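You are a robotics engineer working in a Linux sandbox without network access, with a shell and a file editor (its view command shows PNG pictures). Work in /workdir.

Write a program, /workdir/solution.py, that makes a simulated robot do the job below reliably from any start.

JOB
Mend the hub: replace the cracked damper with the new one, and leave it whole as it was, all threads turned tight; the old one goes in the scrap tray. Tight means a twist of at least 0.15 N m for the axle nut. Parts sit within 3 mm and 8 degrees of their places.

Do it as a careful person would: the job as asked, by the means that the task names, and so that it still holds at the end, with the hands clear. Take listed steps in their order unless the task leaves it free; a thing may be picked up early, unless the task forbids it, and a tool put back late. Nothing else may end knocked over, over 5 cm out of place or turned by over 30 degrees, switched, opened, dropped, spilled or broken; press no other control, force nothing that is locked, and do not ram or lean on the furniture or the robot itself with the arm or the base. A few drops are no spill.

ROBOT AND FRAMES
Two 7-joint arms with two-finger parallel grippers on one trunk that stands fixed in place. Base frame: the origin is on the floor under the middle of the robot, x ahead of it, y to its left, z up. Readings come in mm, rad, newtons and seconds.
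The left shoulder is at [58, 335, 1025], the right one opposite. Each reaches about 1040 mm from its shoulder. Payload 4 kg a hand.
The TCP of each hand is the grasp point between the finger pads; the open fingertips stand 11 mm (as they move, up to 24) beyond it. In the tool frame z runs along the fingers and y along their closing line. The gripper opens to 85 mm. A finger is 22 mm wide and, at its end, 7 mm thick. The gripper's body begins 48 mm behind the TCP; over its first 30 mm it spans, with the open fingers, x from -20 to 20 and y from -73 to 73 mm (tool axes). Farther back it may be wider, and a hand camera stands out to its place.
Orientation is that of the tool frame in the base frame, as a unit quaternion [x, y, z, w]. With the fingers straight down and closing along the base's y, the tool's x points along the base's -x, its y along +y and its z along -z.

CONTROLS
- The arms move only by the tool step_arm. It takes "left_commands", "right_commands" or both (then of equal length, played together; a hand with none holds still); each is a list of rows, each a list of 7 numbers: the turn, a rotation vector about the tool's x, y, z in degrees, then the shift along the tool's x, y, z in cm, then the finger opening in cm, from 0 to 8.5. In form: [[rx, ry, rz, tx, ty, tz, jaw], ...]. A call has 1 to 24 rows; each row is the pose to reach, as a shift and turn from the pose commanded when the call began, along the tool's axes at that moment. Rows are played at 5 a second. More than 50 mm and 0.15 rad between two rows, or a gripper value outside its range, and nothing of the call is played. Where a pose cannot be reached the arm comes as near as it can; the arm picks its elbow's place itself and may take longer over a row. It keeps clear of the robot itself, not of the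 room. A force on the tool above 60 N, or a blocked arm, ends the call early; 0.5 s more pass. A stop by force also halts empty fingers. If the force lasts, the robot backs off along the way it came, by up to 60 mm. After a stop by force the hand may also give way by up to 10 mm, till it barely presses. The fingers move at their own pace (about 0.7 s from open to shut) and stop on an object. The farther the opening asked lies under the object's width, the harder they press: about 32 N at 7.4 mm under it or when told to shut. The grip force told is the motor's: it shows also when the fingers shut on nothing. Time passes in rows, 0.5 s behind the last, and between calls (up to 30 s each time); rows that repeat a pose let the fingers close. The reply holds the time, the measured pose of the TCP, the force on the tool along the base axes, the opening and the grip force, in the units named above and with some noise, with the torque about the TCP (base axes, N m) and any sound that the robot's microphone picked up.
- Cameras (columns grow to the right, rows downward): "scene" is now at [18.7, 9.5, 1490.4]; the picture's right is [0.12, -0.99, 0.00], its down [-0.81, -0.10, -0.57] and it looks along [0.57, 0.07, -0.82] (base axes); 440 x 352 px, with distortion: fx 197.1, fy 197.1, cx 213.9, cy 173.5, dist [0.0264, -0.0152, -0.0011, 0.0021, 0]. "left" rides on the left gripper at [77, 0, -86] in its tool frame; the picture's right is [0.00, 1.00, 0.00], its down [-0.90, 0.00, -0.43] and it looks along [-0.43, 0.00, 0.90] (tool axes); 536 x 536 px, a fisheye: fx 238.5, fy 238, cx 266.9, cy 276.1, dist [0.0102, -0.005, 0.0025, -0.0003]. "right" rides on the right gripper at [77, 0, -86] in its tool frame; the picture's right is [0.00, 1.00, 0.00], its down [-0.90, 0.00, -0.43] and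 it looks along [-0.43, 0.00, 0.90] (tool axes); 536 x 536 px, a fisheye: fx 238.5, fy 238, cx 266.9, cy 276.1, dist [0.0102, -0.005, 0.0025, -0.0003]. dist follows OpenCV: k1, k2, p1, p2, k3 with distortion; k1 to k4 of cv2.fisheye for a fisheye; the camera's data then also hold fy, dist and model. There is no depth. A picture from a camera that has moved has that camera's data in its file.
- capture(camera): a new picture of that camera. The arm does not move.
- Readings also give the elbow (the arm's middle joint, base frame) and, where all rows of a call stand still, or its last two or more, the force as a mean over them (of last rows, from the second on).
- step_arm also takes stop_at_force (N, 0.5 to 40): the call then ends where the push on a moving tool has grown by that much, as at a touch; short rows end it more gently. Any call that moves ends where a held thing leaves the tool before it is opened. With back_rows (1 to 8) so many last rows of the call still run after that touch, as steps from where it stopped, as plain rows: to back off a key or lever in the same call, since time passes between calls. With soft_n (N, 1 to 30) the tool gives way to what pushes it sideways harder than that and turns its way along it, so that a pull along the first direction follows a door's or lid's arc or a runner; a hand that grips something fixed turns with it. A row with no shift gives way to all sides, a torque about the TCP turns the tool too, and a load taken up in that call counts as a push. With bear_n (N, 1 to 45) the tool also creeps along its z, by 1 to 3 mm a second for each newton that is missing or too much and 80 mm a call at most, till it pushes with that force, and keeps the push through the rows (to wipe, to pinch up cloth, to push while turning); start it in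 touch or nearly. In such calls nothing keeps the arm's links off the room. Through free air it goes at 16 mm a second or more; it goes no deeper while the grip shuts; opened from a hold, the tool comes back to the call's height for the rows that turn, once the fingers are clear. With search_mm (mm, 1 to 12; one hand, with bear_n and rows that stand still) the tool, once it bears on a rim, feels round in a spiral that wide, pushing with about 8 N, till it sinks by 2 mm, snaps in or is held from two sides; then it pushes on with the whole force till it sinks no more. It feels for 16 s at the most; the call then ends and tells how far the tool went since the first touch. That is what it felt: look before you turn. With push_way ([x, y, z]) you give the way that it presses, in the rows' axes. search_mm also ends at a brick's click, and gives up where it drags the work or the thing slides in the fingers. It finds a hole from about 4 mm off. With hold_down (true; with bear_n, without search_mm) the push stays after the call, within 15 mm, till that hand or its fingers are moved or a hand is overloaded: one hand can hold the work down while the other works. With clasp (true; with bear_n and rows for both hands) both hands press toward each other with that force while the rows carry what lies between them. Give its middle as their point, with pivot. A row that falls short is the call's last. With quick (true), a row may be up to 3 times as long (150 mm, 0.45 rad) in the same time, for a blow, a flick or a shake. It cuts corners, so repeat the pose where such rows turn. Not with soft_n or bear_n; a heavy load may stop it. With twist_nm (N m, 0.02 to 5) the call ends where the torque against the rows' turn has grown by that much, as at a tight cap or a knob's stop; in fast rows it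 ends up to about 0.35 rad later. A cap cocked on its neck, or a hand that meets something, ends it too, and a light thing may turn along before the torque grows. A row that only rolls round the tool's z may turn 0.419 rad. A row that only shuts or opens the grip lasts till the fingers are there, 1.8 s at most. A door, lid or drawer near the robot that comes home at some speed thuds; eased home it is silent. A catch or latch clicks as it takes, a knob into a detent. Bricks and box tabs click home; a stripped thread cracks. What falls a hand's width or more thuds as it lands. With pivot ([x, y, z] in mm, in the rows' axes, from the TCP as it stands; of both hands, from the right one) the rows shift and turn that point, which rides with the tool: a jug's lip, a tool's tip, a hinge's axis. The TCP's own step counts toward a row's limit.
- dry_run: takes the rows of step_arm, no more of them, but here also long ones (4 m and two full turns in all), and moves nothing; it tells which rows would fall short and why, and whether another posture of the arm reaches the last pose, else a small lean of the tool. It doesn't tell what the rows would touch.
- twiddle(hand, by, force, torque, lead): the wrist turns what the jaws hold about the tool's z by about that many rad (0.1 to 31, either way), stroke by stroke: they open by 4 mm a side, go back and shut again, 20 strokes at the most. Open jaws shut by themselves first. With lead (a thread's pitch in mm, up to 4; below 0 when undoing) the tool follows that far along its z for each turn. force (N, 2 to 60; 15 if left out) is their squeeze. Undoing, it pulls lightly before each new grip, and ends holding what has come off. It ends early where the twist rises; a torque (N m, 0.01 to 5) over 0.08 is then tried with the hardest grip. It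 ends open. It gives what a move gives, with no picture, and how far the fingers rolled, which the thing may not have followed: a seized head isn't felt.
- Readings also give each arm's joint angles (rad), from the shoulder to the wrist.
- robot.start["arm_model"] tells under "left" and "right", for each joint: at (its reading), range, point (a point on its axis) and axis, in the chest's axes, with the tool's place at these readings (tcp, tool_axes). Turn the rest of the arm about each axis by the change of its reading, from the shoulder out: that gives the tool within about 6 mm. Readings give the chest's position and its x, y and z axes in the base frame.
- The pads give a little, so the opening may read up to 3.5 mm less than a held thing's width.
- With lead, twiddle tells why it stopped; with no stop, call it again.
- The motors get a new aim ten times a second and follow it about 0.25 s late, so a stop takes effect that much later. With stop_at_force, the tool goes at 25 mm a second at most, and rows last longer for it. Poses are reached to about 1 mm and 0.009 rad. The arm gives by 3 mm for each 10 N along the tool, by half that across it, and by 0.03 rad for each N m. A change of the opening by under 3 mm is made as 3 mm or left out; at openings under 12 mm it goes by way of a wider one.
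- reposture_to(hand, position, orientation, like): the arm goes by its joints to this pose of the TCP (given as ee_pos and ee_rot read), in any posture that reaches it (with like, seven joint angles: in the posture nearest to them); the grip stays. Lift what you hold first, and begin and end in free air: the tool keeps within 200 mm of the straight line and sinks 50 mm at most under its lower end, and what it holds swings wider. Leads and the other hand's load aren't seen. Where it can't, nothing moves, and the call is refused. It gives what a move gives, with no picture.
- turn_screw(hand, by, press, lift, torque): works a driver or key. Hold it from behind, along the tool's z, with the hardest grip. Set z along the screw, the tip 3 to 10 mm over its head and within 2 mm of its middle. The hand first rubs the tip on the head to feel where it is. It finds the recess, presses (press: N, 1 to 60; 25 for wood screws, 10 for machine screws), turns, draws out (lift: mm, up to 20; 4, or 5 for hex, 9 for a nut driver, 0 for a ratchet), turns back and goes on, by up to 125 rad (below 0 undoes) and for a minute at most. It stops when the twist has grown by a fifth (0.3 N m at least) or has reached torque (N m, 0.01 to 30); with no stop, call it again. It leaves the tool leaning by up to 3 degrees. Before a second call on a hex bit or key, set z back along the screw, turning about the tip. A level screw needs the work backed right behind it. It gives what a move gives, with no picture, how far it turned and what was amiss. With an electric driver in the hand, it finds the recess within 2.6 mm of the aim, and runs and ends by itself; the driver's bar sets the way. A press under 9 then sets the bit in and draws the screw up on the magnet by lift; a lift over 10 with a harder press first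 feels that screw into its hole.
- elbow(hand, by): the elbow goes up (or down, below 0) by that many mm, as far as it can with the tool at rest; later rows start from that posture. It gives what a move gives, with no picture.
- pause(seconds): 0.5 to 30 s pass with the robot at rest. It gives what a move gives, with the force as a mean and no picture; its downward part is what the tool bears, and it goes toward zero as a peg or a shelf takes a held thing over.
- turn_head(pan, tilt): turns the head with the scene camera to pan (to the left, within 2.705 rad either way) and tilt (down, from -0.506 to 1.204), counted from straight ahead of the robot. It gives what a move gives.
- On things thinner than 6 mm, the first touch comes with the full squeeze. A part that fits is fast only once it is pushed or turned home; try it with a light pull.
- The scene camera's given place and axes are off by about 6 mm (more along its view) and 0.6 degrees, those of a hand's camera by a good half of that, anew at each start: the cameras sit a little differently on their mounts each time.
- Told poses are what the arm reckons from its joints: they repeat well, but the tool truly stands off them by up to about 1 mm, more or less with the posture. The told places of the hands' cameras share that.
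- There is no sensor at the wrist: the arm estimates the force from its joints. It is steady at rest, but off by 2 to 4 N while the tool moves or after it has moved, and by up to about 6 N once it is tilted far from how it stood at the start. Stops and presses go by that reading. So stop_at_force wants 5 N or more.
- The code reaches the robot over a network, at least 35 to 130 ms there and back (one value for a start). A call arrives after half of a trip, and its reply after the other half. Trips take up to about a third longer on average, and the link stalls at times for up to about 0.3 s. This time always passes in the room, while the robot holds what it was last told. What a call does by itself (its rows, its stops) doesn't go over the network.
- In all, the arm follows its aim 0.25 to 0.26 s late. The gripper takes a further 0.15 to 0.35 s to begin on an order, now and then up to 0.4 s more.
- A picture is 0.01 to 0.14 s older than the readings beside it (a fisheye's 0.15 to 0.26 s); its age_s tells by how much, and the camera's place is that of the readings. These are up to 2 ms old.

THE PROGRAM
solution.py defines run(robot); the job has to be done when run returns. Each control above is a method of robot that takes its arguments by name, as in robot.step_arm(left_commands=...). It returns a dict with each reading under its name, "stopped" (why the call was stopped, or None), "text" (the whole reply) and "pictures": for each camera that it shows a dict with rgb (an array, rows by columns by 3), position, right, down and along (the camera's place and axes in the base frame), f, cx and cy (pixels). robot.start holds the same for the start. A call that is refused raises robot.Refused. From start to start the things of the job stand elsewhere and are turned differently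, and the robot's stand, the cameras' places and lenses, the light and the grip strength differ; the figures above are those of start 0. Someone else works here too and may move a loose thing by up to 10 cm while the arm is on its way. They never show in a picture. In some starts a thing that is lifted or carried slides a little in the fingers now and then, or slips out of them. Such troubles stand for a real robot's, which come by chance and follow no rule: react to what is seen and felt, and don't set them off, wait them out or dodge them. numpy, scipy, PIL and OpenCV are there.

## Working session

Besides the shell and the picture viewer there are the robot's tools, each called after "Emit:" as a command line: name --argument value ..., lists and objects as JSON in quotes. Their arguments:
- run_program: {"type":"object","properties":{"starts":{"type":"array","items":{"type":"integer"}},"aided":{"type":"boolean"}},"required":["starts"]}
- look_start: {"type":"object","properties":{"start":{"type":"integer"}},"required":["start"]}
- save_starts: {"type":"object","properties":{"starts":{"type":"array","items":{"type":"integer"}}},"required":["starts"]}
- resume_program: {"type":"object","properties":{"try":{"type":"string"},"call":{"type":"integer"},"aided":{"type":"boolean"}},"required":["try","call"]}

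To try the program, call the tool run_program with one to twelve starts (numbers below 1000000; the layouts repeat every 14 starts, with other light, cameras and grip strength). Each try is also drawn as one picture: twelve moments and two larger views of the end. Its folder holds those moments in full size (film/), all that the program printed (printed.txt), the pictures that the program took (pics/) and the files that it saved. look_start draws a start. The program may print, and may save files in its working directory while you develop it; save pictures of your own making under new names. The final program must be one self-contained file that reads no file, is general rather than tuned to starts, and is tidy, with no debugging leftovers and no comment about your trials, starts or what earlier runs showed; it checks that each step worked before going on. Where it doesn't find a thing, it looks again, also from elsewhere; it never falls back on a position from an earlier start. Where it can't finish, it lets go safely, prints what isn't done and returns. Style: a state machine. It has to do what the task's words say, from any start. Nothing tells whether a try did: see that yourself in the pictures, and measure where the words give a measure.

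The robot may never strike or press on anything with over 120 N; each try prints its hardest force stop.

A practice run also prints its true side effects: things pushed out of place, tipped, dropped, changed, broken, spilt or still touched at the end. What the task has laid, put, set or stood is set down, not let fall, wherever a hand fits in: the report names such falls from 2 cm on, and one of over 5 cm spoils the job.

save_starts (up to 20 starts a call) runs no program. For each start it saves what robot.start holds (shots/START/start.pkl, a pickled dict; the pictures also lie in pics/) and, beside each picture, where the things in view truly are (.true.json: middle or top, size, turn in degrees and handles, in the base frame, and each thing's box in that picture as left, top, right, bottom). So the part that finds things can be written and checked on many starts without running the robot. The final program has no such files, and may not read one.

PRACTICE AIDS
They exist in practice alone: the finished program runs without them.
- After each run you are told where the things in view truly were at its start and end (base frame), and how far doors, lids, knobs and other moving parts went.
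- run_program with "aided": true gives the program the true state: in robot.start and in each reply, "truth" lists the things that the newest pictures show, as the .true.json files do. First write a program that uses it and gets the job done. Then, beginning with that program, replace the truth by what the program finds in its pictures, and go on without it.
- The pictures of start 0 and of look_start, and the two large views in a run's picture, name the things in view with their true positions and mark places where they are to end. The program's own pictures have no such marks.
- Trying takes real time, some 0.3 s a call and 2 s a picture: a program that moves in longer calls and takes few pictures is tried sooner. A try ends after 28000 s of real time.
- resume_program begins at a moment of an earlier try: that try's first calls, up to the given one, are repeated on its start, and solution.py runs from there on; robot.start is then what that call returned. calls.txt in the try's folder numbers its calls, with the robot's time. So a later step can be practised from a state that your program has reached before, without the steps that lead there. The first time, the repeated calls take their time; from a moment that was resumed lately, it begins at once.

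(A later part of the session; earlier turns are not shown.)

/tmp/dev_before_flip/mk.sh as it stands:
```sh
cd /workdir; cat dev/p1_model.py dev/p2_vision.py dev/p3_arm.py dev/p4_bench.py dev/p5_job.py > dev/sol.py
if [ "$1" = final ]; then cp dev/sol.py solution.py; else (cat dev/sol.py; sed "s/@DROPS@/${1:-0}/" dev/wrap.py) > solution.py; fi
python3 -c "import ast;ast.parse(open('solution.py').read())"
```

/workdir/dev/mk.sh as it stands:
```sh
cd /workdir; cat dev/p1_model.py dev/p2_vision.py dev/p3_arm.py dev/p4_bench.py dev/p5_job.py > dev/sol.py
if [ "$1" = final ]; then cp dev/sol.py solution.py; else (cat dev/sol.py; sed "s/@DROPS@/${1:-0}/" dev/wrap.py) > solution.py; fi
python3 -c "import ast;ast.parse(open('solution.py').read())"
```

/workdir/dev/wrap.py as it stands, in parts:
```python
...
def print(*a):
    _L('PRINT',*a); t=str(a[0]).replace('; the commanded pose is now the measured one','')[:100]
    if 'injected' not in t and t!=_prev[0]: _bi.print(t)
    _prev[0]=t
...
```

View /workdir/runs/056_start15/film.png

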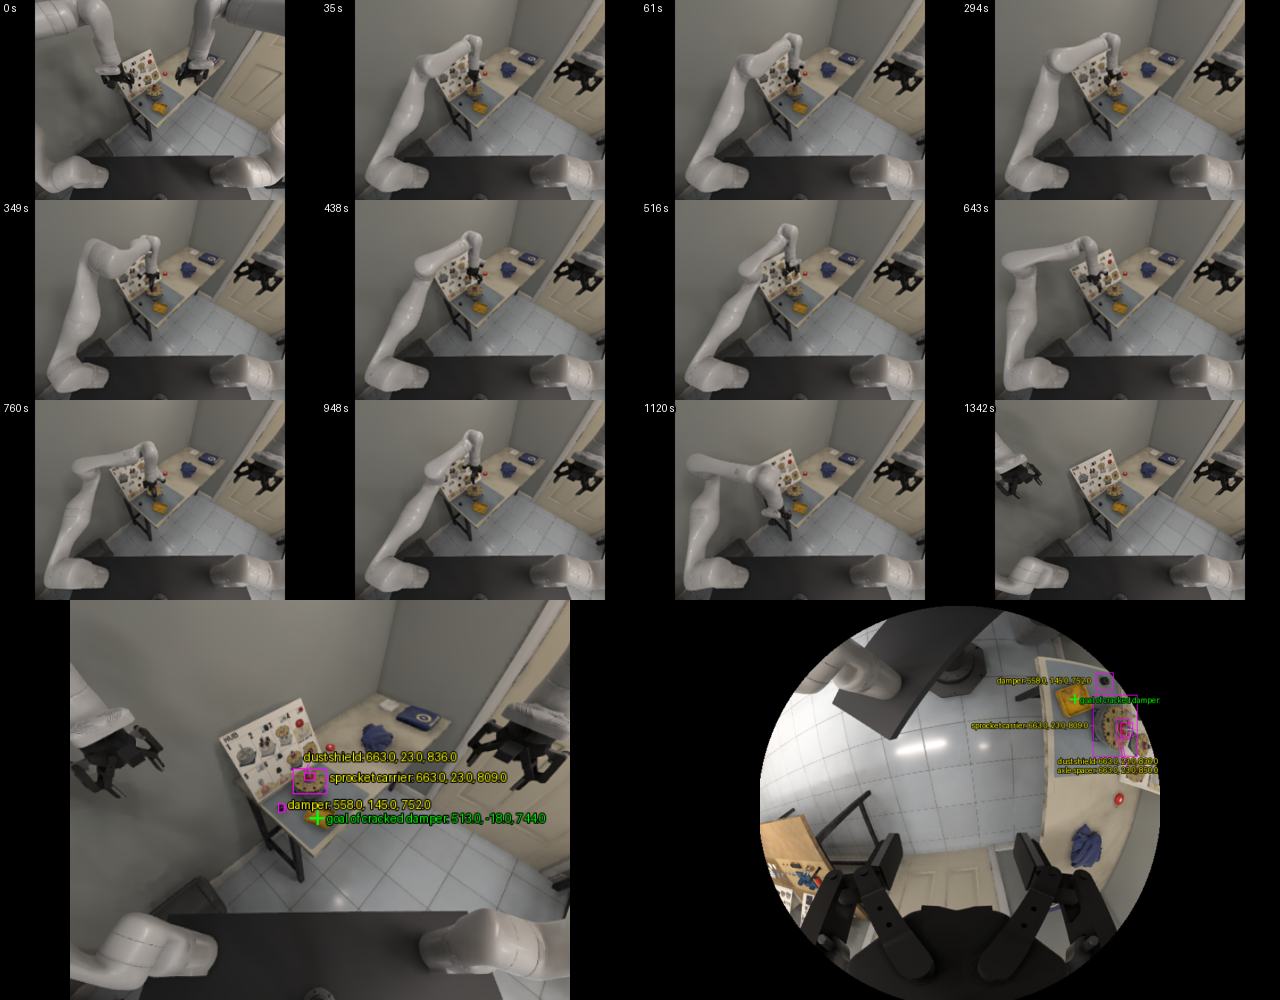

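```bash
cd /workdir; sh dev/mk.sh final; python3 dev/tidy.py; cp solution.py dev/final_v3.py; grep -n -E "open\(|pickle|truth|print\(|import " solution.py; sed -n 1,94p dev/p2_vision.py
```

```text
long [] trailing []
unused []
undefined set() lines 1773
7:from copy import copy
8:from dataclasses import dataclass, replace
9:from itertools import combinations
11:import cv2
12:import numpy as np
13:from scipy.optimize import least_squares
14:from scipy.spatial.transform import Rotation
1046:                print(f"{state.__name__}: {trouble}")
1750:                print(f"leaving: {trouble}")
1752:            print("The hub is mended.")
1758:        print(f"Not done: {'; '.join(undone) or 'the last look at the work'}.")
# ---------------------------------------------------------------- pictures

class View:
    """A picture with its camera's model. `mount` corrects the camera's told place and axes."""

    def __init__(self, picture, mount=np.zeros(6), clear=PAST_FINGERS):
        self.picture = picture
        self.clear = clear
        self.told = np.column_stack([picture["right"], picture["down"], picture["along"]])
        self.remount(mount)
        rgb = picture["rgb"].astype(np.float32)
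        red, green, blue = np.moveaxis(np.log(rgb + 8), -1, 0)
        self.tints = np.dstack([green, red - green, green - blue])
        soft = cv2.GaussianBlur(rgb, (0, 0), 0.7)
        self.slope_x = cv2.Sobel(soft, -1, 1, 0, scale=1 / 8)
        self.slope_y = cv2.Sobel(soft, -1, 0, 1, scale=1 / 8)
        self.slope = np.sqrt((self.slope_x ** 2 + self.slope_y ** 2).mean(-1))
        self.texture = cv2.GaussianBlur(self.slope / (self.slope + 12.0), (0, 0), 2.0)

    def remount(self, mount):
        self.eye = np.asarray(self.picture["position"]) + self.told @ mount[:3]
        self.axes = self.told @ Rotation.from_rotvec(mount[3:]).as_matrix()

    def project(self, points):
        c, d = self.picture, self.picture["dist"]
        x, y, z = np.moveaxis((points - self.eye) @ self.axes, -1, 0)
        if c["model"] == "fisheye":
            r = np.hypot(x, y) + 1e-9
            theta = np.arctan2(r, z)
            q = theta * theta
            k = theta * (1 + q * (d[0] + q * (d[1] + q * (d[2] + q * d[3])))) / r
            x, y = k * x, k * y
        else:
            x, y = x / np.maximum(z, 1), y / np.maximum(z, 1)
            q = np.minimum(x * x + y * y, 2.5)
            k = 1 + q * (d[0] + q * (d[1] + q * d[4]))
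            x, y = (x * k + 2 * d[2] * x * y + d[3] * (q + 2 * x * x),
                    y * k + d[2] * (q + 2 * y * y) + 2 * d[3] * x * y)
        return np.stack([c["cx"] + c["f"] * x, c["cy"] + c["fy"] * y], -1)

    def sample(self, image, points):
        pixels = self.project(points).astype(np.float32)
        if pixels.ndim == 2:
            return cv2.remap(image, pixels[None], None, cv2.INTER_LINEAR)[0]
        return cv2.remap(image, pixels, None, cv2.INTER_LINEAR)

    def colours(self, points):
        """Brightness, redness and yellowness at these points, as logarithms."""
        return self.sample(self.tints, points)

    def has_colour(self, limits, points):
        colours = self.colours(points)
        return ((colours > limits[0]) & (colours < limits[1])).all(-1)

    def sharpness(self, points):
        return self.sample(self.slope, points)

    def covers(self, points):
        """Which points lie in a hand camera's field, clear of the hand and its load."""
        local = (points - self.eye) @ self.axes
        ahead = local[..., 2]
        return (ahead > 0.5 * np.linalg.norm(local, axis=-1)) & (local[..., 1] < self.clear * ahead)

    def edge_strength(self, points, tangents, shifts):
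        """For each shift and each point of an outline, how well an edge follows it there (0 to 1)."""
        along = self.project(points + 0.2 * tangents) - self.project(points)
        along = (along / (np.linalg.norm(along, axis=1, keepdims=True) + 1e-9)).astype(np.float32)
        pixels = self.project(shifts[:, None] + points).astype(np.float32)
        across = (cv2.remap(self.slope_x, pixels, None, cv2.INTER_LINEAR) * along[:, 1:]
                  - cv2.remap(self.slope_y, pixels, None, cv2.INTER_LINEAR) * along[:, :1])
        strength = np.sqrt((across * across).mean(-1))
        return strength / (strength + 12.0)

    def edge_score(self, points, tangents, shifts):
        return self.edge_strength(points, tangents, shifts).mean(1)

    def shape_score(self, points, tangents, shifts):
        """A stricter score: lines that fall together count once, and gaps in the outline weigh heavily."""
        pixels = self.project(points)
        weights = 1 / np.exp(-((pixels[:, None] - pixels) ** 2).sum(-1) / 8.0).sum(1)
        return np.exp(np.log(self.edge_strength(points, tangents, shifts) + 0.03) @ (weights / weights.sum())) - 0.03


def best_shift(score, span, steps=(1.0, 0.2)):
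    """The shift within +-span that scores best, and its score."""
    shift, span = np.zeros(3), np.array(span, float)
    for step in steps:
        counts = np.ceil(span / step)
        shifts = shift + grid(*(np.arange(-n, n + 1) * step for n in counts))
        scores = score(shifts)
        shift, span = shifts[scores.argmax()], np.minimum(span, step)
    return shift, float(scores.max())
```

Emit:
run_program --starts '[184,185,186,187,188,189,190,191,192,193,194,195]'

```text
start 184: the program ran to its end; ended at 874 s after 269 calls; force stops 0; side effects: none; picture: runs/057_start184/film.png
truly, at the start (base frame, mm): damper middle [600.0, -24.0, 752.0], turned 86.0 degrees; sprocket carrier middle [663.0, 94.0, 809.0], turned -45.0 degrees; dust shield middle [663.0, 94.0, 835.0], turned -45.0 degrees; axle spacer middle [663.0, 94.0, 850.0], turned -45.0 degrees; axle nut middle [663.0, 94.0, 866.0], turned -45.0 degrees; scrap tray top [516.0, 58.0, 744.0], turned 133.0 degrees; scrap tray middle [516.0, 58.0, 753.0], turned 133.0 degrees
truly, at the end (base frame, mm): sprocket carrier middle [662.0, 94.0, 809.0], turned -45.0 degrees; dust shield middle [663.0, 94.0, 835.0], turned -45.0 degrees; axle spacer middle [662.0, 93.0, 850.0], turned -45.0 degrees; axle nut middle [663.0, 94.0, 866.0], turned 75.0 degrees; cracked damper middle [520.0, 55.0, 756.0], turned -4.0 degrees; scrap tray top [518.0, 57.0, 744.0], turned 133.0 degrees
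fetch: the axle spacer did not come along
fetch: stopped in row 5 (left hand): the held thing left the tool; the commanded pose is now the measured one
The hub is mended.

start 185: the program ran to its end; ended at 800 s after 223 calls; force stops 0; side effects: none; picture: runs/057_start185/film.png
truly, at the start (base frame, mm): damper middle [689.0, 7.0, 752.0], turned -107.0 degrees; sprocket carrier middle [663.0, 165.0, 809.0], turned -45.0 degrees; dust shield middle [663.0, 165.0, 835.0], turned -45.0 degrees; axle spacer middle [663.0, 165.0, 850.0], turned -45.0 degrees; axle nut middle [663.0, 165.0, 866.0], turned -45.0 degrees; scrap tray top [533.0, 93.0, 744.0], turned -5.0 degrees; scrap tray middle [533.0, 93.0, 753.0], turned -5.0 degrees
truly, at the end (base frame, mm): sprocket carrier middle [663.0, 165.0, 809.0], turned -45.0 degrees; dust shield middle [663.0, 165.0, 835.0], turned -45.0 degrees; axle spacer middle [663.0, 164.0, 850.0], turned -45.0 degrees; axle nut middle [663.0, 165.0, 866.0], turned 101.0 degrees; cracked damper middle [538.0, 96.0, 756.0], turned -139.0 degrees; scrap tray top [534.0, 93.0, 744.0], turned -5.0 degrees
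The hub is mended.

start 186: the program ran to its end; ended at 793 s after 222 calls; force stops 0; side effects: none; picture: runs/057_start186/film.png
truly, at the start (base frame, mm): damper middle [500.0, -110.0, 752.0], turned -64.0 degrees; sprocket carrier middle [592.0, -48.0, 809.0], turned -45.0 degrees; dust shield middle [592.0, -48.0, 835.0], turned -45.0 degrees; axle spacer middle [592.0, -48.0, 850.0], turned -45.0 degrees; axle nut middle [592.0, -48.0, 866.0], turned -45.0 degrees; scrap tray top [455.0, -6.0, 744.0], turned 45.0 degrees; scrap tray middle [455.0, -6.0, 753.0], turned 45.0 degrees; leaflet middle [740.0, 84.0, 873.0], turned -46.0 degrees
truly, at the end (base frame, mm): damper middle [559.0, -47.0, 790.0], turned -63.0 degrees; sprocket carrier middle [592.0, -47.0, 809.0], turned -45.0 degrees; dust shield middle [592.0, -47.0, 835.0], turned -45.0 degrees; axle spacer middle [592.0, -48.0, 850.0], turned -45.0 degrees; axle nut middle [592.0, -48.0, 866.0], turned -78.0 degrees; cracked damper middle [457.0, -4.0, 756.0], turned -90.0 degrees; scrap tray top [455.0, -5.0, 744.0], turned 45.0 degrees
The hub is mended.

start 187: the program ran to its end; ended at 832 s after 227 calls; force stops 0; side effects: none; picture: runs/057_start187/film.png
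truly, at the start (base frame, mm): damper middle [520.0, -24.0, 752.0], turned 35.0 degrees; sprocket carrier middle [627.0, -83.0, 809.0], turned -45.0 degrees; dust shield middle [627.0, -83.0, 835.0], turned -45.0 degrees; axle spacer middle [627.0, -83.0, 850.0], turned -45.0 degrees; axle nut middle [627.0, -83.0, 866.0], turned -45.0 degrees; scrap tray top [690.0, -221.0, 744.0], turned -127.0 degrees
truly, at the end (base frame, mm): damper middle [594.0, -82.0, 790.0], turned 19.0 degrees; sprocket carrier middle [628.0, -83.0, 809.0], turned -46.0 degrees; dust shield middle [628.0, -83.0, 835.0], turned -35.0 degrees; axle spacer middle [627.0, -82.0, 850.0], turned -40.0 degrees; axle nut middle [627.0, -83.0, 866.0], turned -75.0 degrees; cracked damper middle [691.0, -219.0, 756.0], turned -82.0 degrees; scrap tray top [692.0, -221.0, 744.0], turned -127.0 degrees
The hub is mended.

start 188: the program ran to its end; ended at 796 s after 223 calls; force stops 0; side effects: none; picture: runs/057_start188/film.png
truly, at the start (base frame, mm): damper middle [518.0, -68.0, 752.0], turned -170.0 degrees; sprocket carrier middle [663.0, -48.0, 809.0], turned -45.0 degrees; dust shield middle [663.0, -48.0, 835.0], turned -45.0 degrees; axle spacer middle [663.0, -48.0, 850.0], turned -45.0 degrees; axle nut middle [663.0, -48.0, 866.0], turned -45.0 degrees; scrap tray top [579.0, 50.0, 744.0], turned -171.0 degrees; scrap tray middle [579.0, 50.0, 753.0], turned -171.0 degrees
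truly, at the end (base frame, mm): damper middle [629.0, -47.0, 790.0], turned 161.0 degrees; sprocket carrier middle [662.0, -48.0, 809.0], turned -45.0 degrees; dust shield middle [663.0, -47.0, 835.0], turned -33.0 degrees; axle spacer middle [663.0, -47.0, 850.0], turned -60.0 degrees; axle nut middle [663.0, -48.0, 866.0], turned -71.0 degrees; cracked damper middle [583.0, 52.0, 756.0], turned 53.0 degrees; scrap tray top [581.0, 51.0, 744.0], turned -171.0 degrees
The hub is mended.

start 189: the program ran to its end; ended at 810 s after 220 calls; force stops 0; side effects: none; picture: runs/057_start189/film.png
truly, at the start (base frame, mm): damper middle [576.0, -25.0, 752.0], turned -105.0 degrees; sprocket carrier middle [698.0, -83.0, 809.0], turned -45.0 degrees; dust shield middle [698.0, -83.0, 835.0], turned -45.0 degrees; axle spacer middle [698.0, -83.0, 850.0], turned -45.0 degrees; axle nut middle [698.0, -83.0, 866.0], turned -45.0 degrees; scrap tray top [615.0, -217.0, 744.0], turned -4.0 degrees
truly, at the end (base frame, mm): damper middle [665.0, -83.0, 790.0], turned -135.0 degrees; sprocket carrier middle [698.0, -83.0, 809.0], turned -46.0 degrees; dust shield middle [698.0, -82.0, 835.0], turned -46.0 degrees; axle spacer middle [697.0, -83.0, 850.0], turned -45.0 degrees; axle nut middle [698.0, -83.0, 866.0], turned -73.0 degrees; cracked damper middle [616.0, -215.0, 756.0], turned 42.0 degrees; scrap tray top [616.0, -216.0, 744.0], turned -4.0 degrees
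The hub is mended.

start 190: the program ran to its end; ended at 804 s after 221 calls; force stops 0; side effects: none; picture: runs/057_start190/film.png
truly, at the start (base frame, mm): damper middle [680.0, -175.0, 752.0], turned 65.0 degrees; sprocket carrier middle [592.0, -47.0, 809.0], turned -45.0 degrees; dust shield middle [592.0, -47.0, 835.0], turned -45.0 degrees; axle spacer middle [592.0, -47.0, 850.0], turned -45.0 degrees; axle nut middle [592.0, -47.0, 866.0], turned -45.0 degrees; scrap tray top [463.0, -108.0, 744.0], turned 166.0 degrees; leaflet middle [751.0, 84.0, 873.0], turned -47.0 degrees; scrap tray middle [463.0, -108.0, 753.0], turned 166.0 degrees
truly, at the end (base frame, mm): damper middle [559.0, -47.0, 790.0], turned 36.0 degrees; sprocket carrier middle [592.0, -47.0, 809.0], turned -45.0 degrees; dust shield middle [592.0, -47.0, 835.0], turned -52.0 degrees; axle spacer middle [592.0, -47.0, 850.0], turned -41.0 degrees; axle nut middle [592.0, -47.0, 866.0], turned -71.0 degrees; cracked damper middle [466.0, -107.0, 756.0], turned 30.0 degrees; scrap tray top [463.0, -108.0, 744.0], turned 166.0 degrees
The hub is mended.

start 191: the program ran to its end; ended at 808 s after 220 calls; force stops 0; side effects: none; picture: runs/057_start191/film.png
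truly, at the start (base frame, mm): damper middle [571.0, -177.0, 752.0], turned -154.0 degrees; sprocket carrier middle [627.0, -12.0, 809.0], turned -45.0 degrees; dust shield middle [627.0, -12.0, 835.0], turned -45.0 degrees; axle spacer middle [627.0, -12.0, 850.0], turned -45.0 degrees; axle nut middle [627.0, -12.0, 866.0], turned -45.0 degrees; scrap tray top [486.0, -82.0, 744.0], turned -9.0 degrees; scrap tray middle [486.0, -82.0, 753.0], turned -9.0 degrees
truly, at the end (base frame, mm): damper middle [594.0, -12.0, 790.0], turned 176.0 degrees; sprocket carrier middle [627.0, -12.0, 809.0], turned -45.0 degrees; dust shield middle [628.0, -12.0, 835.0], turned -45.0 degrees; axle spacer middle [627.0, -12.0, 850.0], turned -45.0 degrees; axle nut middle [627.0, -12.0, 866.0], turned 47.0 degrees; cracked damper middle [489.0, -82.0, 756.0], turned 36.0 degrees; scrap tray top [486.0, -81.0, 744.0], turned -9.0 degrees
The hub is mended.

start 192: the program ran to its end; ended at 820 s after 220 calls; force stops 0; side effects: none; picture: runs/057_start192/film.png
truly, at the start (base frame, mm): damper middle [636.0, -190.0, 752.0], turned -27.0 degrees; sprocket carrier middle [627.0, -12.0, 809.0], turned -45.0 degrees; dust shield middle [627.0, -12.0, 835.0], turned -45.0 degrees; axle spacer middle [627.0, -12.0, 850.0], turned -45.0 degrees; axle nut middle [627.0, -12.0, 866.0], turned -45.0 degrees; scrap tray top [543.0, 74.0, 744.0], turned 24.0 degrees; scrap tray middle [543.0, 74.0, 753.0], turned 24.0 degrees; leaflet middle [785.0, 113.0, 873.0], turned -48.0 degrees
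truly, at the end (base frame, mm): damper middle [594.0, -12.0, 790.0], turned -42.0 degrees; damper middle [627.0, -45.0, 790.0], turned -45.0 degrees; sprocket carrier middle [627.0, -12.0, 809.0], turned -45.0 degrees; dust shield middle [628.0, -12.0, 835.0], turned -45.0 degrees; axle spacer middle [627.0, -12.0, 850.0], turned -45.0 degrees; axle nut middle [627.0, -12.0, 866.0], turned -73.0 degrees; cracked damper middle [547.0, 75.0, 756.0], turned 68.0 degrees; scrap tray top [545.0, 76.0, 744.0], turned 24.0 degrees
The hub is mended.

start 193: the program ran to its end; ended at 785 s after 224 calls; force stops 0; side effects: none; picture: runs/057_start193/film.png
truly, at the start (base frame, mm): damper middle [468.0, 411.0, 752.0], turned 50.0 degrees; sprocket carrier middle [452.0, 585.0, 809.0], turned 0.0 degrees; dust shield middle [452.0, 585.0, 835.0], turned 0.0 degrees; axle spacer middle [452.0, 585.0, 850.0], turned 0.0 degrees; axle nut middle [452.0, 585.0, 866.0], turned 0.0 degrees; scrap tray top [326.0, 495.0, 744.0], turned 15.0 degrees; scrap tray middle [326.0, 495.0, 753.0], turned 15.0 degrees; leaflet middle [473.0, 794.0, 873.0], turned 0.0 degrees
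truly, at the end (base frame, mm): sprocket carrier middle [451.0, 585.0, 809.0], turned 0.0 degrees; dust shield middle [453.0, 585.0, 835.0], turned 0.0 degrees; axle spacer middle [453.0, 585.0, 850.0], turned 0.0 degrees; axle nut middle [452.0, 585.0, 866.0], turned -31.0 degrees; cracked damper middle [328.0, 496.0, 756.0], turned 58.0 degrees; scrap tray top [326.0, 495.0, 744.0], turned 15.0 degrees; scrap tray middle [326.0, 495.0, 753.0], turned 15.0 degrees
The hub is mended.

start 194: the program ran to its end; ended at 788 s after 223 calls; force stops 0; side effects: none; picture: runs/057_start194/film.png
truly, at the start (base frame, mm): damper middle [504.0, -54.0, 752.0], turned 29.0 degrees; sprocket carrier middle [592.0, 94.0, 809.0], turned -45.0 degrees; dust shield middle [592.0, 94.0, 835.0], turned -45.0 degrees; axle spacer middle [592.0, 94.0, 850.0], turned -45.0 degrees; axle nut middle [592.0, 94.0, 866.0], turned -45.0 degrees; scrap tray top [423.0, 50.0, 744.0], turned 26.0 degrees; scrap tray middle [423.0, 50.0, 753.0], turned 26.0 degrees; leaflet middle [737.0, 223.0, 873.0], turned -43.0 degrees
truly, at the end (base frame, mm): sprocket carrier middle [592.0, 94.0, 809.0], turned -46.0 degrees; dust shield middle [592.0, 94.0, 835.0], turned -45.0 degrees; axle spacer middle [592.0, 94.0, 850.0], turned -45.0 degrees; axle nut middle [592.0, 94.0, 866.0], turned 107.0 degrees; cracked damper middle [425.0, 54.0, 756.0], turned -109.0 degrees; scrap tray top [423.0, 50.0, 744.0], turned 26.0 degrees
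The hub is mended.

start 195: the program ran to its end; ended at 793 s after 221 calls; force stops 0; side effects: none; picture: runs/057_start195/film.png
truly, at the start (base frame, mm): damper middle [487.0, -214.0, 752.0], turned 45.0 degrees; sprocket carrier middle [556.0, -12.0, 809.0], turned -45.0 degrees; dust shield middle [556.0, -12.0, 835.0], turned -45.0 degrees; axle spacer middle [556.0, -12.0, 850.0], turned -45.0 degrees; axle nut middle [556.0, -12.0, 866.0], turned -45.0 degrees; scrap tray top [400.0, -19.0, 744.0], turned 121.0 degrees; scrap tray middle [400.0, -19.0, 753.0], turned 121.0 degrees
truly, at the end (base frame, mm): damper middle [524.0, -12.0, 790.0], turned 14.0 degrees; sprocket carrier middle [557.0, -12.0, 809.0], turned -46.0 degrees; dust shield middle [557.0, -12.0, 835.0], turned -45.0 degrees; axle spacer middle [557.0, -12.0, 850.0], turned -46.0 degrees; axle nut middle [556.0, -12.0, 866.0], turned -75.0 degrees; cracked damper middle [400.0, -18.0, 756.0], turned -13.0 degrees; scrap tray top [401.0, -18.0, 744.0], turned 121.0 degrees
The hub is mended.
```

View /workdir/runs/057_start184/film.png

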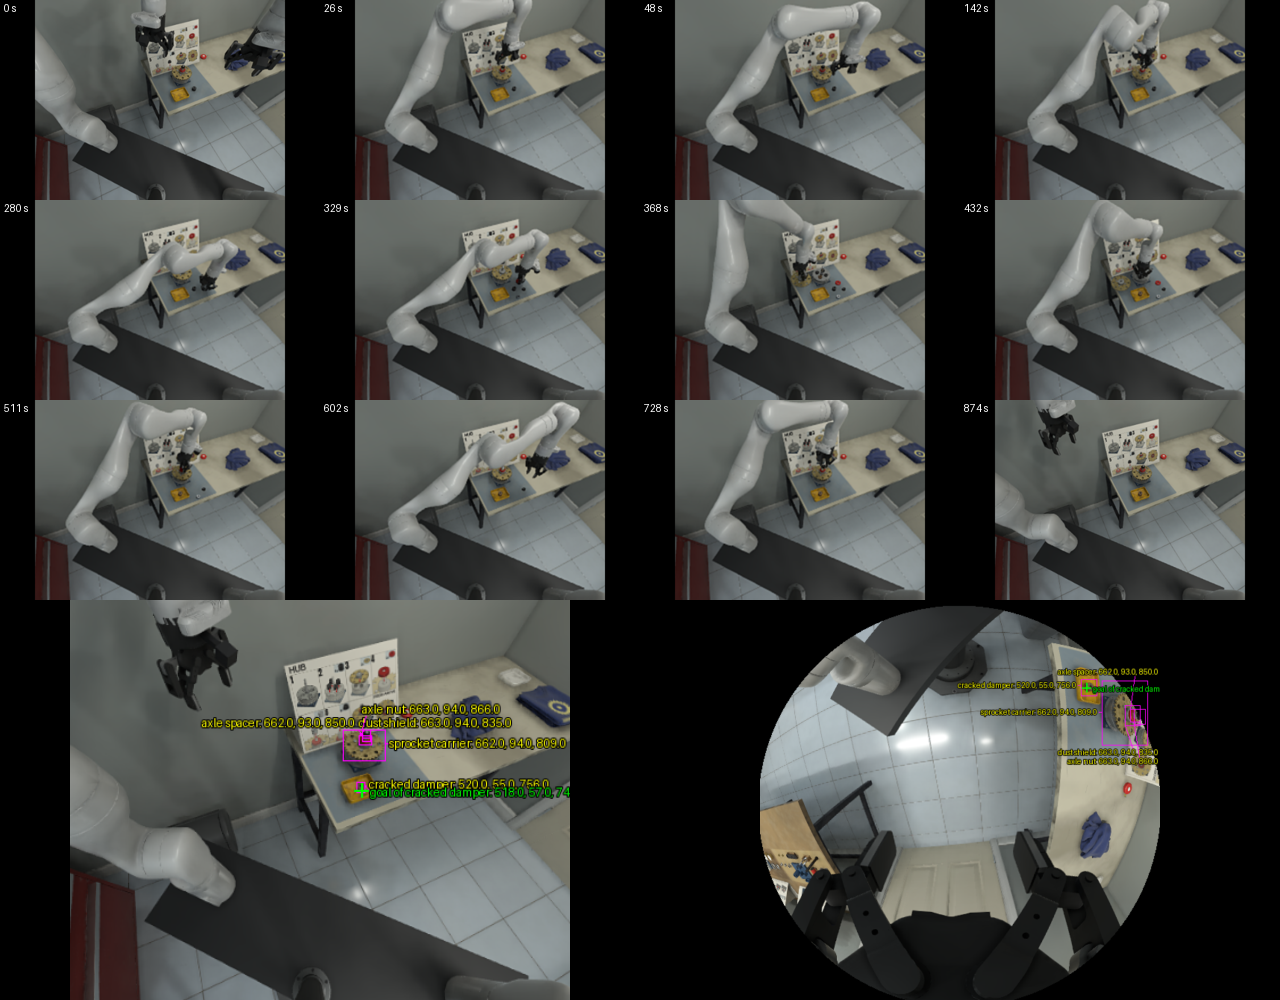

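Emit:
run_program --starts '[196,197,198,199,340,341,342,343,344,345,346,347]'

```text
start 196: the program ran to its end; ended at 944 s after 299 calls; force stops 0; side effects: none; picture: runs/058_start196/film.png
truly, at the start (base frame, mm): damper middle [526.0, 91.0, 752.0], turned -132.0 degrees; sprocket carrier middle [627.0, -12.0, 809.0], turned -45.0 degrees; dust shield middle [627.0, -12.0, 835.0], turned -45.0 degrees; scrap tray top [497.0, -68.0, 744.0], turned 79.0 degrees; scrap tray middle [497.0, -68.0, 753.0], turned 79.0 degrees
truly, at the end (base frame, mm): damper middle [594.0, -12.0, 790.0], turned -177.0 degrees; damper middle [627.0, -45.0, 790.0], turned -45.0 degrees; sprocket carrier middle [627.0, -12.0, 809.0], turned -45.0 degrees; dust shield middle [628.0, -12.0, 835.0], turned -45.0 degrees; axle spacer middle [628.0, -12.0, 850.0], turned -167.0 degrees; axle nut middle [627.0, -12.0, 866.0], turned -13.0 degrees; cracked damper middle [501.0, -68.0, 756.0], turned -56.0 degrees; scrap tray top [500.0, -68.0, 744.0], turned 78.0 degrees
park: stopped in row 8 (right hand): the held thing left the tool; the commanded pose is now the measured one
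fit: stopped in row 6 (right hand): the held thing left the tool; the commanded pose is now the measured one
The hub is mended.

start 197: the program ran to its end; ended at 793 s after 222 calls; force stops 0; side effects: none; picture: runs/058_start197/film.png
truly, at the start (base frame, mm): damper middle [558.0, 145.0, 752.0], turned -80.0 degrees; sprocket carrier middle [663.0, 23.0, 809.0], turned -45.0 degrees; dust shield middle [663.0, 23.0, 835.0], turned -45.0 degrees; axle spacer middle [663.0, 23.0, 850.0], turned -45.0 degrees; axle nut middle [663.0, 23.0, 866.0], turned -45.0 degrees; scrap tray top [513.0, -18.0, 744.0], turned 65.0 degrees
truly, at the end (base frame, mm): sprocket carrier middle [662.0, 23.0, 809.0], turned -46.0 degrees; dust shield middle [663.0, 23.0, 835.0], turned -45.0 degrees; axle spacer middle [662.0, 23.0, 850.0], turned -45.0 degrees; axle nut middle [663.0, 23.0, 866.0], turned -74.0 degrees; cracked damper middle [516.0, -19.0, 756.0], turned -69.0 degrees; scrap tray top [514.0, -20.0, 744.0], turned 65.0 degrees
The hub is mended.

start 198: the program ran to its end; ended at 910 s after 285 calls; force stops 0; side effects: none; picture: runs/058_start198/film.png
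truly, at the start (base frame, mm): damper middle [600.0, -24.0, 752.0], turned 86.0 degrees; sprocket carrier middle [663.0, 94.0, 809.0], turned -45.0 degrees; dust shield middle [663.0, 94.0, 835.0], turned -45.0 degrees; axle nut middle [663.0, 94.0, 866.0], turned -45.0 degrees; scrap tray top [516.0, 58.0, 744.0], turned 133.0 degrees; scrap tray middle [516.0, 58.0, 753.0], turned 133.0 degrees; leaflet middle [814.0, 217.0, 873.0], turned -45.0 degrees
truly, at the end (base frame, mm): sprocket carrier middle [663.0, 94.0, 809.0], turned -45.0 degrees; dust shield middle [663.0, 94.0, 835.0], turned -45.0 degrees; axle spacer middle [662.0, 94.0, 850.0], turned -35.0 degrees; axle nut middle [663.0, 94.0, 866.0], turned 79.0 degrees; cracked damper middle [517.0, 61.0, 756.0], turned 6.0 degrees; scrap tray top [517.0, 57.0, 744.0], turned 133.0 degrees
park: stopped in row 8 (left hand): the held thing left the tool; the commanded pose is now the measured one
fetch: stopped in row 5 (left hand): the held thing left the tool; the commanded pose is now the measured one
The hub is mended.

start 199: the program ran to its end; ended at 782 s after 223 calls; force stops 0; side effects: none; picture: runs/058_start199/film.png
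truly, at the start (base frame, mm): damper middle [689.0, 7.0, 752.0], turned -107.0 degrees; sprocket carrier middle [663.0, 165.0, 809.0], turned -45.0 degrees; dust shield middle [663.0, 165.0, 835.0], turned -45.0 degrees; axle spacer middle [663.0, 165.0, 850.0], turned -45.0 degrees; axle nut middle [663.0, 165.0, 866.0], turned -45.0 degrees; scrap tray top [533.0, 93.0, 744.0], turned -5.0 degrees; scrap tray middle [533.0, 93.0, 753.0], turned -5.0 degrees
truly, at the end (base frame, mm): sprocket carrier middle [663.0, 165.0, 809.0], turned -46.0 degrees; dust shield middle [663.0, 164.0, 835.0], turned -45.0 degrees; axle spacer middle [662.0, 164.0, 850.0], turned -45.0 degrees; axle nut middle [663.0, 165.0, 866.0], turned 101.0 degrees; cracked damper middle [537.0, 94.0, 756.0], turned -138.0 degrees; scrap tray top [534.0, 93.0, 744.0], turned -5.0 degrees
The hub is mended.

start 340: the program ran to its end; ended at 807 s after 224 calls; force stops 0; side effects: none; picture: runs/058_start340/film.png
truly, at the start (base frame, mm): damper middle [500.0, -110.0, 752.0], turned -64.0 degrees; sprocket carrier middle [592.0, -48.0, 809.0], turned -45.0 degrees; dust shield middle [592.0, -48.0, 835.0], turned -45.0 degrees; axle spacer middle [592.0, -48.0, 850.0], turned -45.0 degrees; axle nut middle [592.0, -48.0, 866.0], turned -45.0 degrees; scrap tray top [455.0, -6.0, 744.0], turned 45.0 degrees; scrap tray middle [455.0, -6.0, 753.0], turned 45.0 degrees
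truly, at the end (base frame, mm): damper middle [559.0, -47.0, 790.0], turned -59.0 degrees; sprocket carrier middle [591.0, -47.0, 809.0], turned -45.0 degrees; dust shield middle [592.0, -47.0, 835.0], turned -45.0 degrees; axle spacer middle [592.0, -47.0, 850.0], turned -46.0 degrees; axle nut middle [592.0, -48.0, 866.0], turned -72.0 degrees; cracked damper middle [457.0, -5.0, 756.0], turned -90.0 degrees; scrap tray top [456.0, -5.0, 744.0], turned 45.0 degrees
The hub is mended.

start 341: the program ran to its end; ended at 815 s after 223 calls; force stops 0; side effects: none; picture: runs/058_start341/film.png
truly, at the start (base frame, mm): damper middle [520.0, -24.0, 752.0], turned 35.0 degrees; sprocket carrier middle [627.0, -83.0, 809.0], turned -45.0 degrees; dust shield middle [627.0, -83.0, 835.0], turned -45.0 degrees; axle spacer middle [627.0, -83.0, 850.0], turned -45.0 degrees; axle nut middle [627.0, -83.0, 866.0], turned -45.0 degrees; scrap tray top [690.0, -221.0, 744.0], turned -127.0 degrees; leaflet middle [773.0, 63.0, 873.0], turned -45.0 degrees; scrap tray middle [690.0, -221.0, 753.0], turned -127.0 degrees
truly, at the end (base frame, mm): damper middle [594.0, -83.0, 790.0], turned 20.0 degrees; sprocket carrier middle [628.0, -83.0, 809.0], turned -45.0 degrees; dust shield middle [628.0, -83.0, 835.0], turned -53.0 degrees; axle spacer middle [627.0, -83.0, 850.0], turned -45.0 degrees; axle nut middle [627.0, -83.0, 866.0], turned -77.0 degrees; cracked damper middle [690.0, -219.0, 756.0], turned -82.0 degrees; scrap tray top [692.0, -221.0, 744.0], turned -127.0 degrees
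The hub is mended.

start 342: the program ran to its end; ended at 841 s after 242 calls; force stops 0; side effects: none; picture: runs/058_start342/film.png
truly, at the start (base frame, mm): damper middle [518.0, -68.0, 752.0], turned -170.0 degrees; sprocket carrier middle [663.0, -48.0, 809.0], turned -45.0 degrees; dust shield middle [663.0, -48.0, 835.0], turned -45.0 degrees; axle spacer middle [663.0, -48.0, 850.0], turned -45.0 degrees; axle nut middle [663.0, -48.0, 866.0], turned -45.0 degrees; scrap tray top [579.0, 50.0, 744.0], turned -171.0 degrees; scrap tray middle [579.0, 50.0, 753.0], turned -171.0 degrees
truly, at the end (base frame, mm): damper middle [630.0, -48.0, 790.0], turned 146.0 degrees; damper middle [663.0, -81.0, 790.0], turned -45.0 degrees; sprocket carrier middle [663.0, -48.0, 809.0], turned -45.0 degrees; dust shield middle [663.0, -47.0, 835.0], turned -120.0 degrees; axle spacer middle [663.0, -47.0, 850.0], turned -46.0 degrees; axle nut middle [663.0, -48.0, 866.0], turned -73.0 degrees; cracked damper middle [582.0, 52.0, 756.0], turned 54.0 degrees; scrap tray top [581.0, 52.0, 744.0], turned -171.0 degrees
fetch: the jaws did not shut on the dust shield
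The hub is mended.

start 343: the program ran to its end; ended at 802 s after 221 calls; force stops 0; side effects: none; picture: runs/058_start343/film.png
truly, at the start (base frame, mm): damper middle [576.0, -25.0, 752.0], turned -105.0 degrees; sprocket carrier middle [698.0, -83.0, 809.0], turned -45.0 degrees; dust shield middle [698.0, -83.0, 835.0], turned -45.0 degrees; axle spacer middle [698.0, -83.0, 850.0], turned -45.0 degrees; axle nut middle [698.0, -83.0, 866.0], turned -45.0 degrees; scrap tray top [615.0, -217.0, 744.0], turned -4.0 degrees; scrap tray middle [615.0, -217.0, 753.0], turned -4.0 degrees
truly, at the end (base frame, mm): damper middle [665.0, -83.0, 790.0], turned -148.0 degrees; sprocket carrier middle [698.0, -83.0, 809.0], turned -45.0 degrees; dust shield middle [698.0, -83.0, 835.0], turned -45.0 degrees; axle spacer middle [698.0, -83.0, 850.0], turned -45.0 degrees; axle nut middle [698.0, -83.0, 866.0], turned -91.0 degrees; cracked damper middle [619.0, -217.0, 756.0], turned 41.0 degrees; scrap tray top [617.0, -216.0, 744.0], turned -4.0 degrees
The hub is mended.

start 344: the program ran to its end; ended at 808 s after 221 calls; force stops 0; side effects: none; picture: runs/058_start344/film.png
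truly, at the start (base frame, mm): damper middle [680.0, -176.0, 752.0], turned 65.0 degrees; sprocket carrier middle [592.0, -48.0, 809.0], turned -45.0 degrees; dust shield middle [592.0, -48.0, 835.0], turned -45.0 degrees; axle spacer middle [592.0, -48.0, 850.0], turned -45.0 degrees; axle nut middle [592.0, -48.0, 866.0], turned -45.0 degrees; scrap tray top [463.0, -108.0, 744.0], turned 166.0 degrees; scrap tray middle [463.0, -108.0, 753.0], turned 166.0 degrees; leaflet middle [751.0, 84.0, 873.0], turned -47.0 degrees
truly, at the end (base frame, mm): damper middle [559.0, -47.0, 790.0], turned 35.0 degrees; sprocket carrier middle [592.0, -47.0, 809.0], turned -45.0 degrees; dust shield middle [592.0, -47.0, 835.0], turned -45.0 degrees; axle spacer middle [592.0, -47.0, 850.0], turned -46.0 degrees; axle nut middle [592.0, -48.0, 866.0], turned -73.0 degrees; cracked damper middle [466.0, -107.0, 756.0], turned 31.0 degrees; scrap tray top [463.0, -108.0, 744.0], turned 166.0 degrees
The hub is mended.

start 345: the program ran to its end; ended at 842 s after 239 calls; force stops 0; side effects: none; picture: runs/058_start345/film.png
truly, at the start (base frame, mm): damper middle [571.0, -177.0, 752.0], turned -154.0 degrees; sprocket carrier middle [627.0, -12.0, 809.0], turned -45.0 degrees; dust shield middle [627.0, -12.0, 835.0], turned -45.0 degrees; axle spacer middle [627.0, -12.0, 850.0], turned -45.0 degrees; axle nut middle [627.0, -12.0, 866.0], turned -45.0 degrees; scrap tray top [486.0, -82.0, 744.0], turned -9.0 degrees; scrap tray middle [486.0, -82.0, 753.0], turned -9.0 degrees
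truly, at the end (base frame, mm): damper middle [594.0, -12.0, 790.0], turned 175.0 degrees; damper middle [627.0, -45.0, 790.0], turned -45.0 degrees; sprocket carrier middle [627.0, -12.0, 809.0], turned -45.0 degrees; dust shield middle [627.0, -12.0, 835.0], turned -45.0 degrees; axle spacer middle [627.0, -12.0, 850.0], turned -46.0 degrees; axle nut middle [627.0, -12.0, 866.0], turned -72.0 degrees; cracked damper middle [488.0, -80.0, 756.0], turned 36.0 degrees; scrap tray top [486.0, -82.0, 744.0], turned -9.0 degrees
fetch: the jaws did not shut on the axle nut
The hub is mended.

start 346: the program ran to its end; ended at 823 s after 225 calls; force stops 0; side effects: none; picture: runs/058_start346/film.png
truly, at the start (base frame, mm): damper middle [636.0, -190.0, 752.0], turned -27.0 degrees; sprocket carrier middle [627.0, -12.0, 809.0], turned -45.0 degrees; dust shield middle [627.0, -12.0, 835.0], turned -45.0 degrees; axle nut middle [627.0, -12.0, 866.0], turned -45.0 degrees; scrap tray top [543.0, 74.0, 744.0], turned 24.0 degrees; scrap tray middle [543.0, 74.0, 753.0], turned 24.0 degrees; leaflet middle [785.0, 113.0, 873.0], turned -48.0 degrees
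truly, at the end (base frame, mm): damper middle [594.0, -12.0, 790.0], turned -41.0 degrees; damper middle [627.0, -45.0, 790.0], turned -45.0 degrees; sprocket carrier middle [627.0, -12.0, 809.0], turned -45.0 degrees; dust shield middle [628.0, -12.0, 835.0], turned -45.0 degrees; axle spacer middle [628.0, -12.0, 850.0], turned -46.0 degrees; axle nut middle [627.0, -12.0, 866.0], turned -74.0 degrees; cracked damper middle [546.0, 77.0, 756.0], turned 68.0 degrees; scrap tray top [544.0, 75.0, 744.0], turned 24.0 degrees
The hub is mended.

start 347: the program ran to its end; ended at 781 s after 224 calls; force stops 0; side effects: none; picture: runs/058_start347/film.png
truly, at the start (base frame, mm): damper middle [468.0, 412.0, 752.0], turned 50.0 degrees; sprocket carrier middle [452.0, 585.0, 809.0], turned 0.0 degrees; dust shield middle [452.0, 585.0, 835.0], turned 0.0 degrees; axle spacer middle [452.0, 585.0, 850.0], turned 0.0 degrees; axle nut middle [452.0, 585.0, 866.0], turned 0.0 degrees; scrap tray top [325.0, 495.0, 744.0], turned 15.0 degrees; leaflet middle [473.0, 794.0, 873.0], turned 0.0 degrees; scrap tray middle [325.0, 495.0, 753.0], turned 15.0 degrees; red tape measure middle [744.0, 718.0, 749.0], turned 25.0 degrees
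truly, at the end (base frame, mm): sprocket carrier middle [452.0, 586.0, 809.0], turned 0.0 degrees; dust shield middle [452.0, 585.0, 835.0], turned 0.0 degrees; axle spacer middle [452.0, 585.0, 850.0], turned 0.0 degrees; axle nut middle [452.0, 585.0, 866.0], turned -31.0 degrees; cracked damper middle [327.0, 496.0, 756.0], turned 59.0 degrees; scrap tray top [325.0, 495.0, 744.0], turned 15.0 degrees; scrap tray middle [325.0, 495.0, 753.0], turned 15.0 degrees
The hub is mended.
```

```bash
cd /workdir; ls runs/058_start343; grep -n -i twiddle runs/058_start343/calls.txt | cut -c1-420; for s in 057_start184 058_start196 058_start198; do echo "--- $s"; grep -n -i "left the tool" runs/$s/calls.txt | cut -c1-260; done; head -c 600 runs/058_start342/calls.txt
```

```text
calls.txt
film
film.png
pics
printed.txt
solution.py
24:24 138.1 s twiddle
26:26 208.7 s twiddle
28:28 276.7 s twiddle
207:207 659.1 s twiddle
209:209 732.6 s twiddle
211:211 782.8 s twiddle
--- 057_start184
--- 058_start196
--- 058_start198
1 2.7 s step_arm
2 11.0 s reposture_to
3 14.1 s step_arm
4 14.2 s capture
5 18.5 s step_arm
6 18.6 s capture
7 22.4 s step_arm
8 22.5 s capture
9 26.7 s step_arm
10 26.8 s capture
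11 30.7 s step_arm
12 35.4 s step_arm
13 36.8 s step_arm
14 37.8 s step_arm
15 46.5 s step_arm
16 46.6 s capture
17 50.2 s step_arm
18 50.2 s capture
19 54.6 s step_arm
20 54.7 s capture
21 59.0 s step_arm
22 60.0 s step_arm
23 62.4 s step_arm
24 138.7 s twiddle
25 139.7 s step_arm
26 208.6 s twiddle
27 209.5 s step_arm
28 277.0 s twiddle
29 278.6 s step_arm
30 279.6 s step_arm
31 284.0 s step_arm
32 285.0 s step_arm
```

```bash
cd /workdir; grep -n twiddle runs/058_start196/calls.txt | tail -3; cat > solution.py <<'EOF'
import numpy as np
from scipy.spatial.transform import Rotation
def run(robot):
    s=robot.start
    h=min(("left","right"),key=lambda h:s[h+"_ee_pos"][2])
    print(h,s.get("stopped"))
    yaw=lambda r:np.degrees(np.arctan2(*Rotation.from_quat(r[h+"_ee_rot"]).as_matrix()[1::-1,1]))
    r=robot.step_arm(**{h+"_commands":[[0,0,0,0,0,0,0.0]]*3})
    y0,t0=yaw(r),r[h+"_wrist_torque"][2]
    print("width",r[h+"_gripper_width"],"grip",r[h+"_grip_force"],"Tz",t0)
    r=robot.step_arm(**{h+"_commands":[[0,0,0.5*k,0,0,0,0.0] for k in range(1,25)]},twist_nm=0.2)
    print("turned",round(yaw(r)-y0,1),"Tz",r[h+"_wrist_torque"][2],r["stopped"])
    robot.step_arm(**{h+"_commands":[[0,0,0,0,0,0,3.8]]*2})
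EOF
```

```text
285:285 801.4 s twiddle
287:287 874.7 s twiddle
289:289 925.1 s twiddle
```

Emit:
resume_program --try "058_start343" --call 211

```text
start 343: the program ran to its end; ended at 787 s after 3 calls; force stops 0; side effects: none; picture: runs/059_start343/film.png
truly, at the start (base frame, mm): damper middle [576.0, -25.0, 752.0], turned -105.0 degrees; sprocket carrier middle [698.0, -83.0, 809.0], turned -45.0 degrees; dust shield middle [698.0, -83.0, 835.0], turned -45.0 degrees; axle spacer middle [698.0, -83.0, 850.0], turned -45.0 degrees; axle nut middle [698.0, -83.0, 866.0], turned -45.0 degrees; scrap tray top [615.0, -217.0, 744.0], turned -4.0 degrees; scrap tray middle [615.0, -217.0, 753.0], turned -4.0 degrees
truly, at the end (base frame, mm): damper middle [665.0, -83.0, 790.0], turned -148.0 degrees; sprocket carrier middle [698.0, -83.0, 809.0], turned -45.0 degrees; dust shield middle [698.0, -83.0, 835.0], turned -45.0 degrees; axle spacer middle [698.0, -83.0, 850.0], turned -45.0 degrees; axle nut middle [698.0, -83.0, 866.0], turned -91.0 degrees; cracked damper middle [619.0, -217.0, 756.0], turned 41.0 degrees; scrap tray top [617.0, -216.0, 744.0], turned -4.0 degrees; leaflet middle [843.0, 63.0, 873.0], turned -45.0 degrees; scrap tray middle [617.0, -216.0, 753.0], turned -4.0 degrees; red tape measure middle [998.0, -196.0, 749.0], turned -20.0 degrees
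right the twist at the wrist rose to the torque asked for
width 18.7 grip 34.7 Tz 0.02
turned -0.5 Tz -0.06 stopped in row 3 (right hand): the torque grew by the amount asked; the commanded pose is now the measured one
```

Emit:
resume_program --try "058_start196" --call 289

```text
start 196: the program ran to its end; ended at 929 s after 3 calls; force stops 0; side effects: none; picture: runs/060_start196/film.png
truly, at the start (base frame, mm): damper middle [526.0, 91.0, 752.0], turned -132.0 degrees; sprocket carrier middle [627.0, -12.0, 809.0], turned -45.0 degrees; dust shield middle [627.0, -12.0, 835.0], turned -45.0 degrees; scrap tray top [497.0, -68.0, 744.0], turned 79.0 degrees; scrap tray middle [497.0, -68.0, 753.0], turned 79.0 degrees
truly, at the end (base frame, mm): damper middle [594.0, -12.0, 790.0], turned -177.0 degrees; sprocket carrier middle [627.0, -12.0, 809.0], turned -45.0 degrees; dust shield middle [628.0, -12.0, 835.0], turned -45.0 degrees; axle spacer middle [628.0, -12.0, 850.0], turned -168.0 degrees; axle nut middle [627.0, -12.0, 866.0], turned -13.0 degrees; cracked damper middle [501.0, -68.0, 756.0], turned -56.0 degrees; scrap tray top [500.0, -68.0, 744.0], turned 78.0 degrees; leaflet middle [765.0, 119.0, 873.0], turned -47.0 degrees; scrap tray middle [500.0, -68.0, 753.0], turned 78.0 degrees; red tape measure middle [928.0, -126.0, 749.0], turned -20.0 degrees
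right the twist at the wrist rose to the torque asked for
width 19.2 grip 30.8 Tz 0.05
turned -0.2 Tz 0.02 stopped in row 3 (right hand): the torque grew by the amount asked; the commanded pose is now the measured one
```

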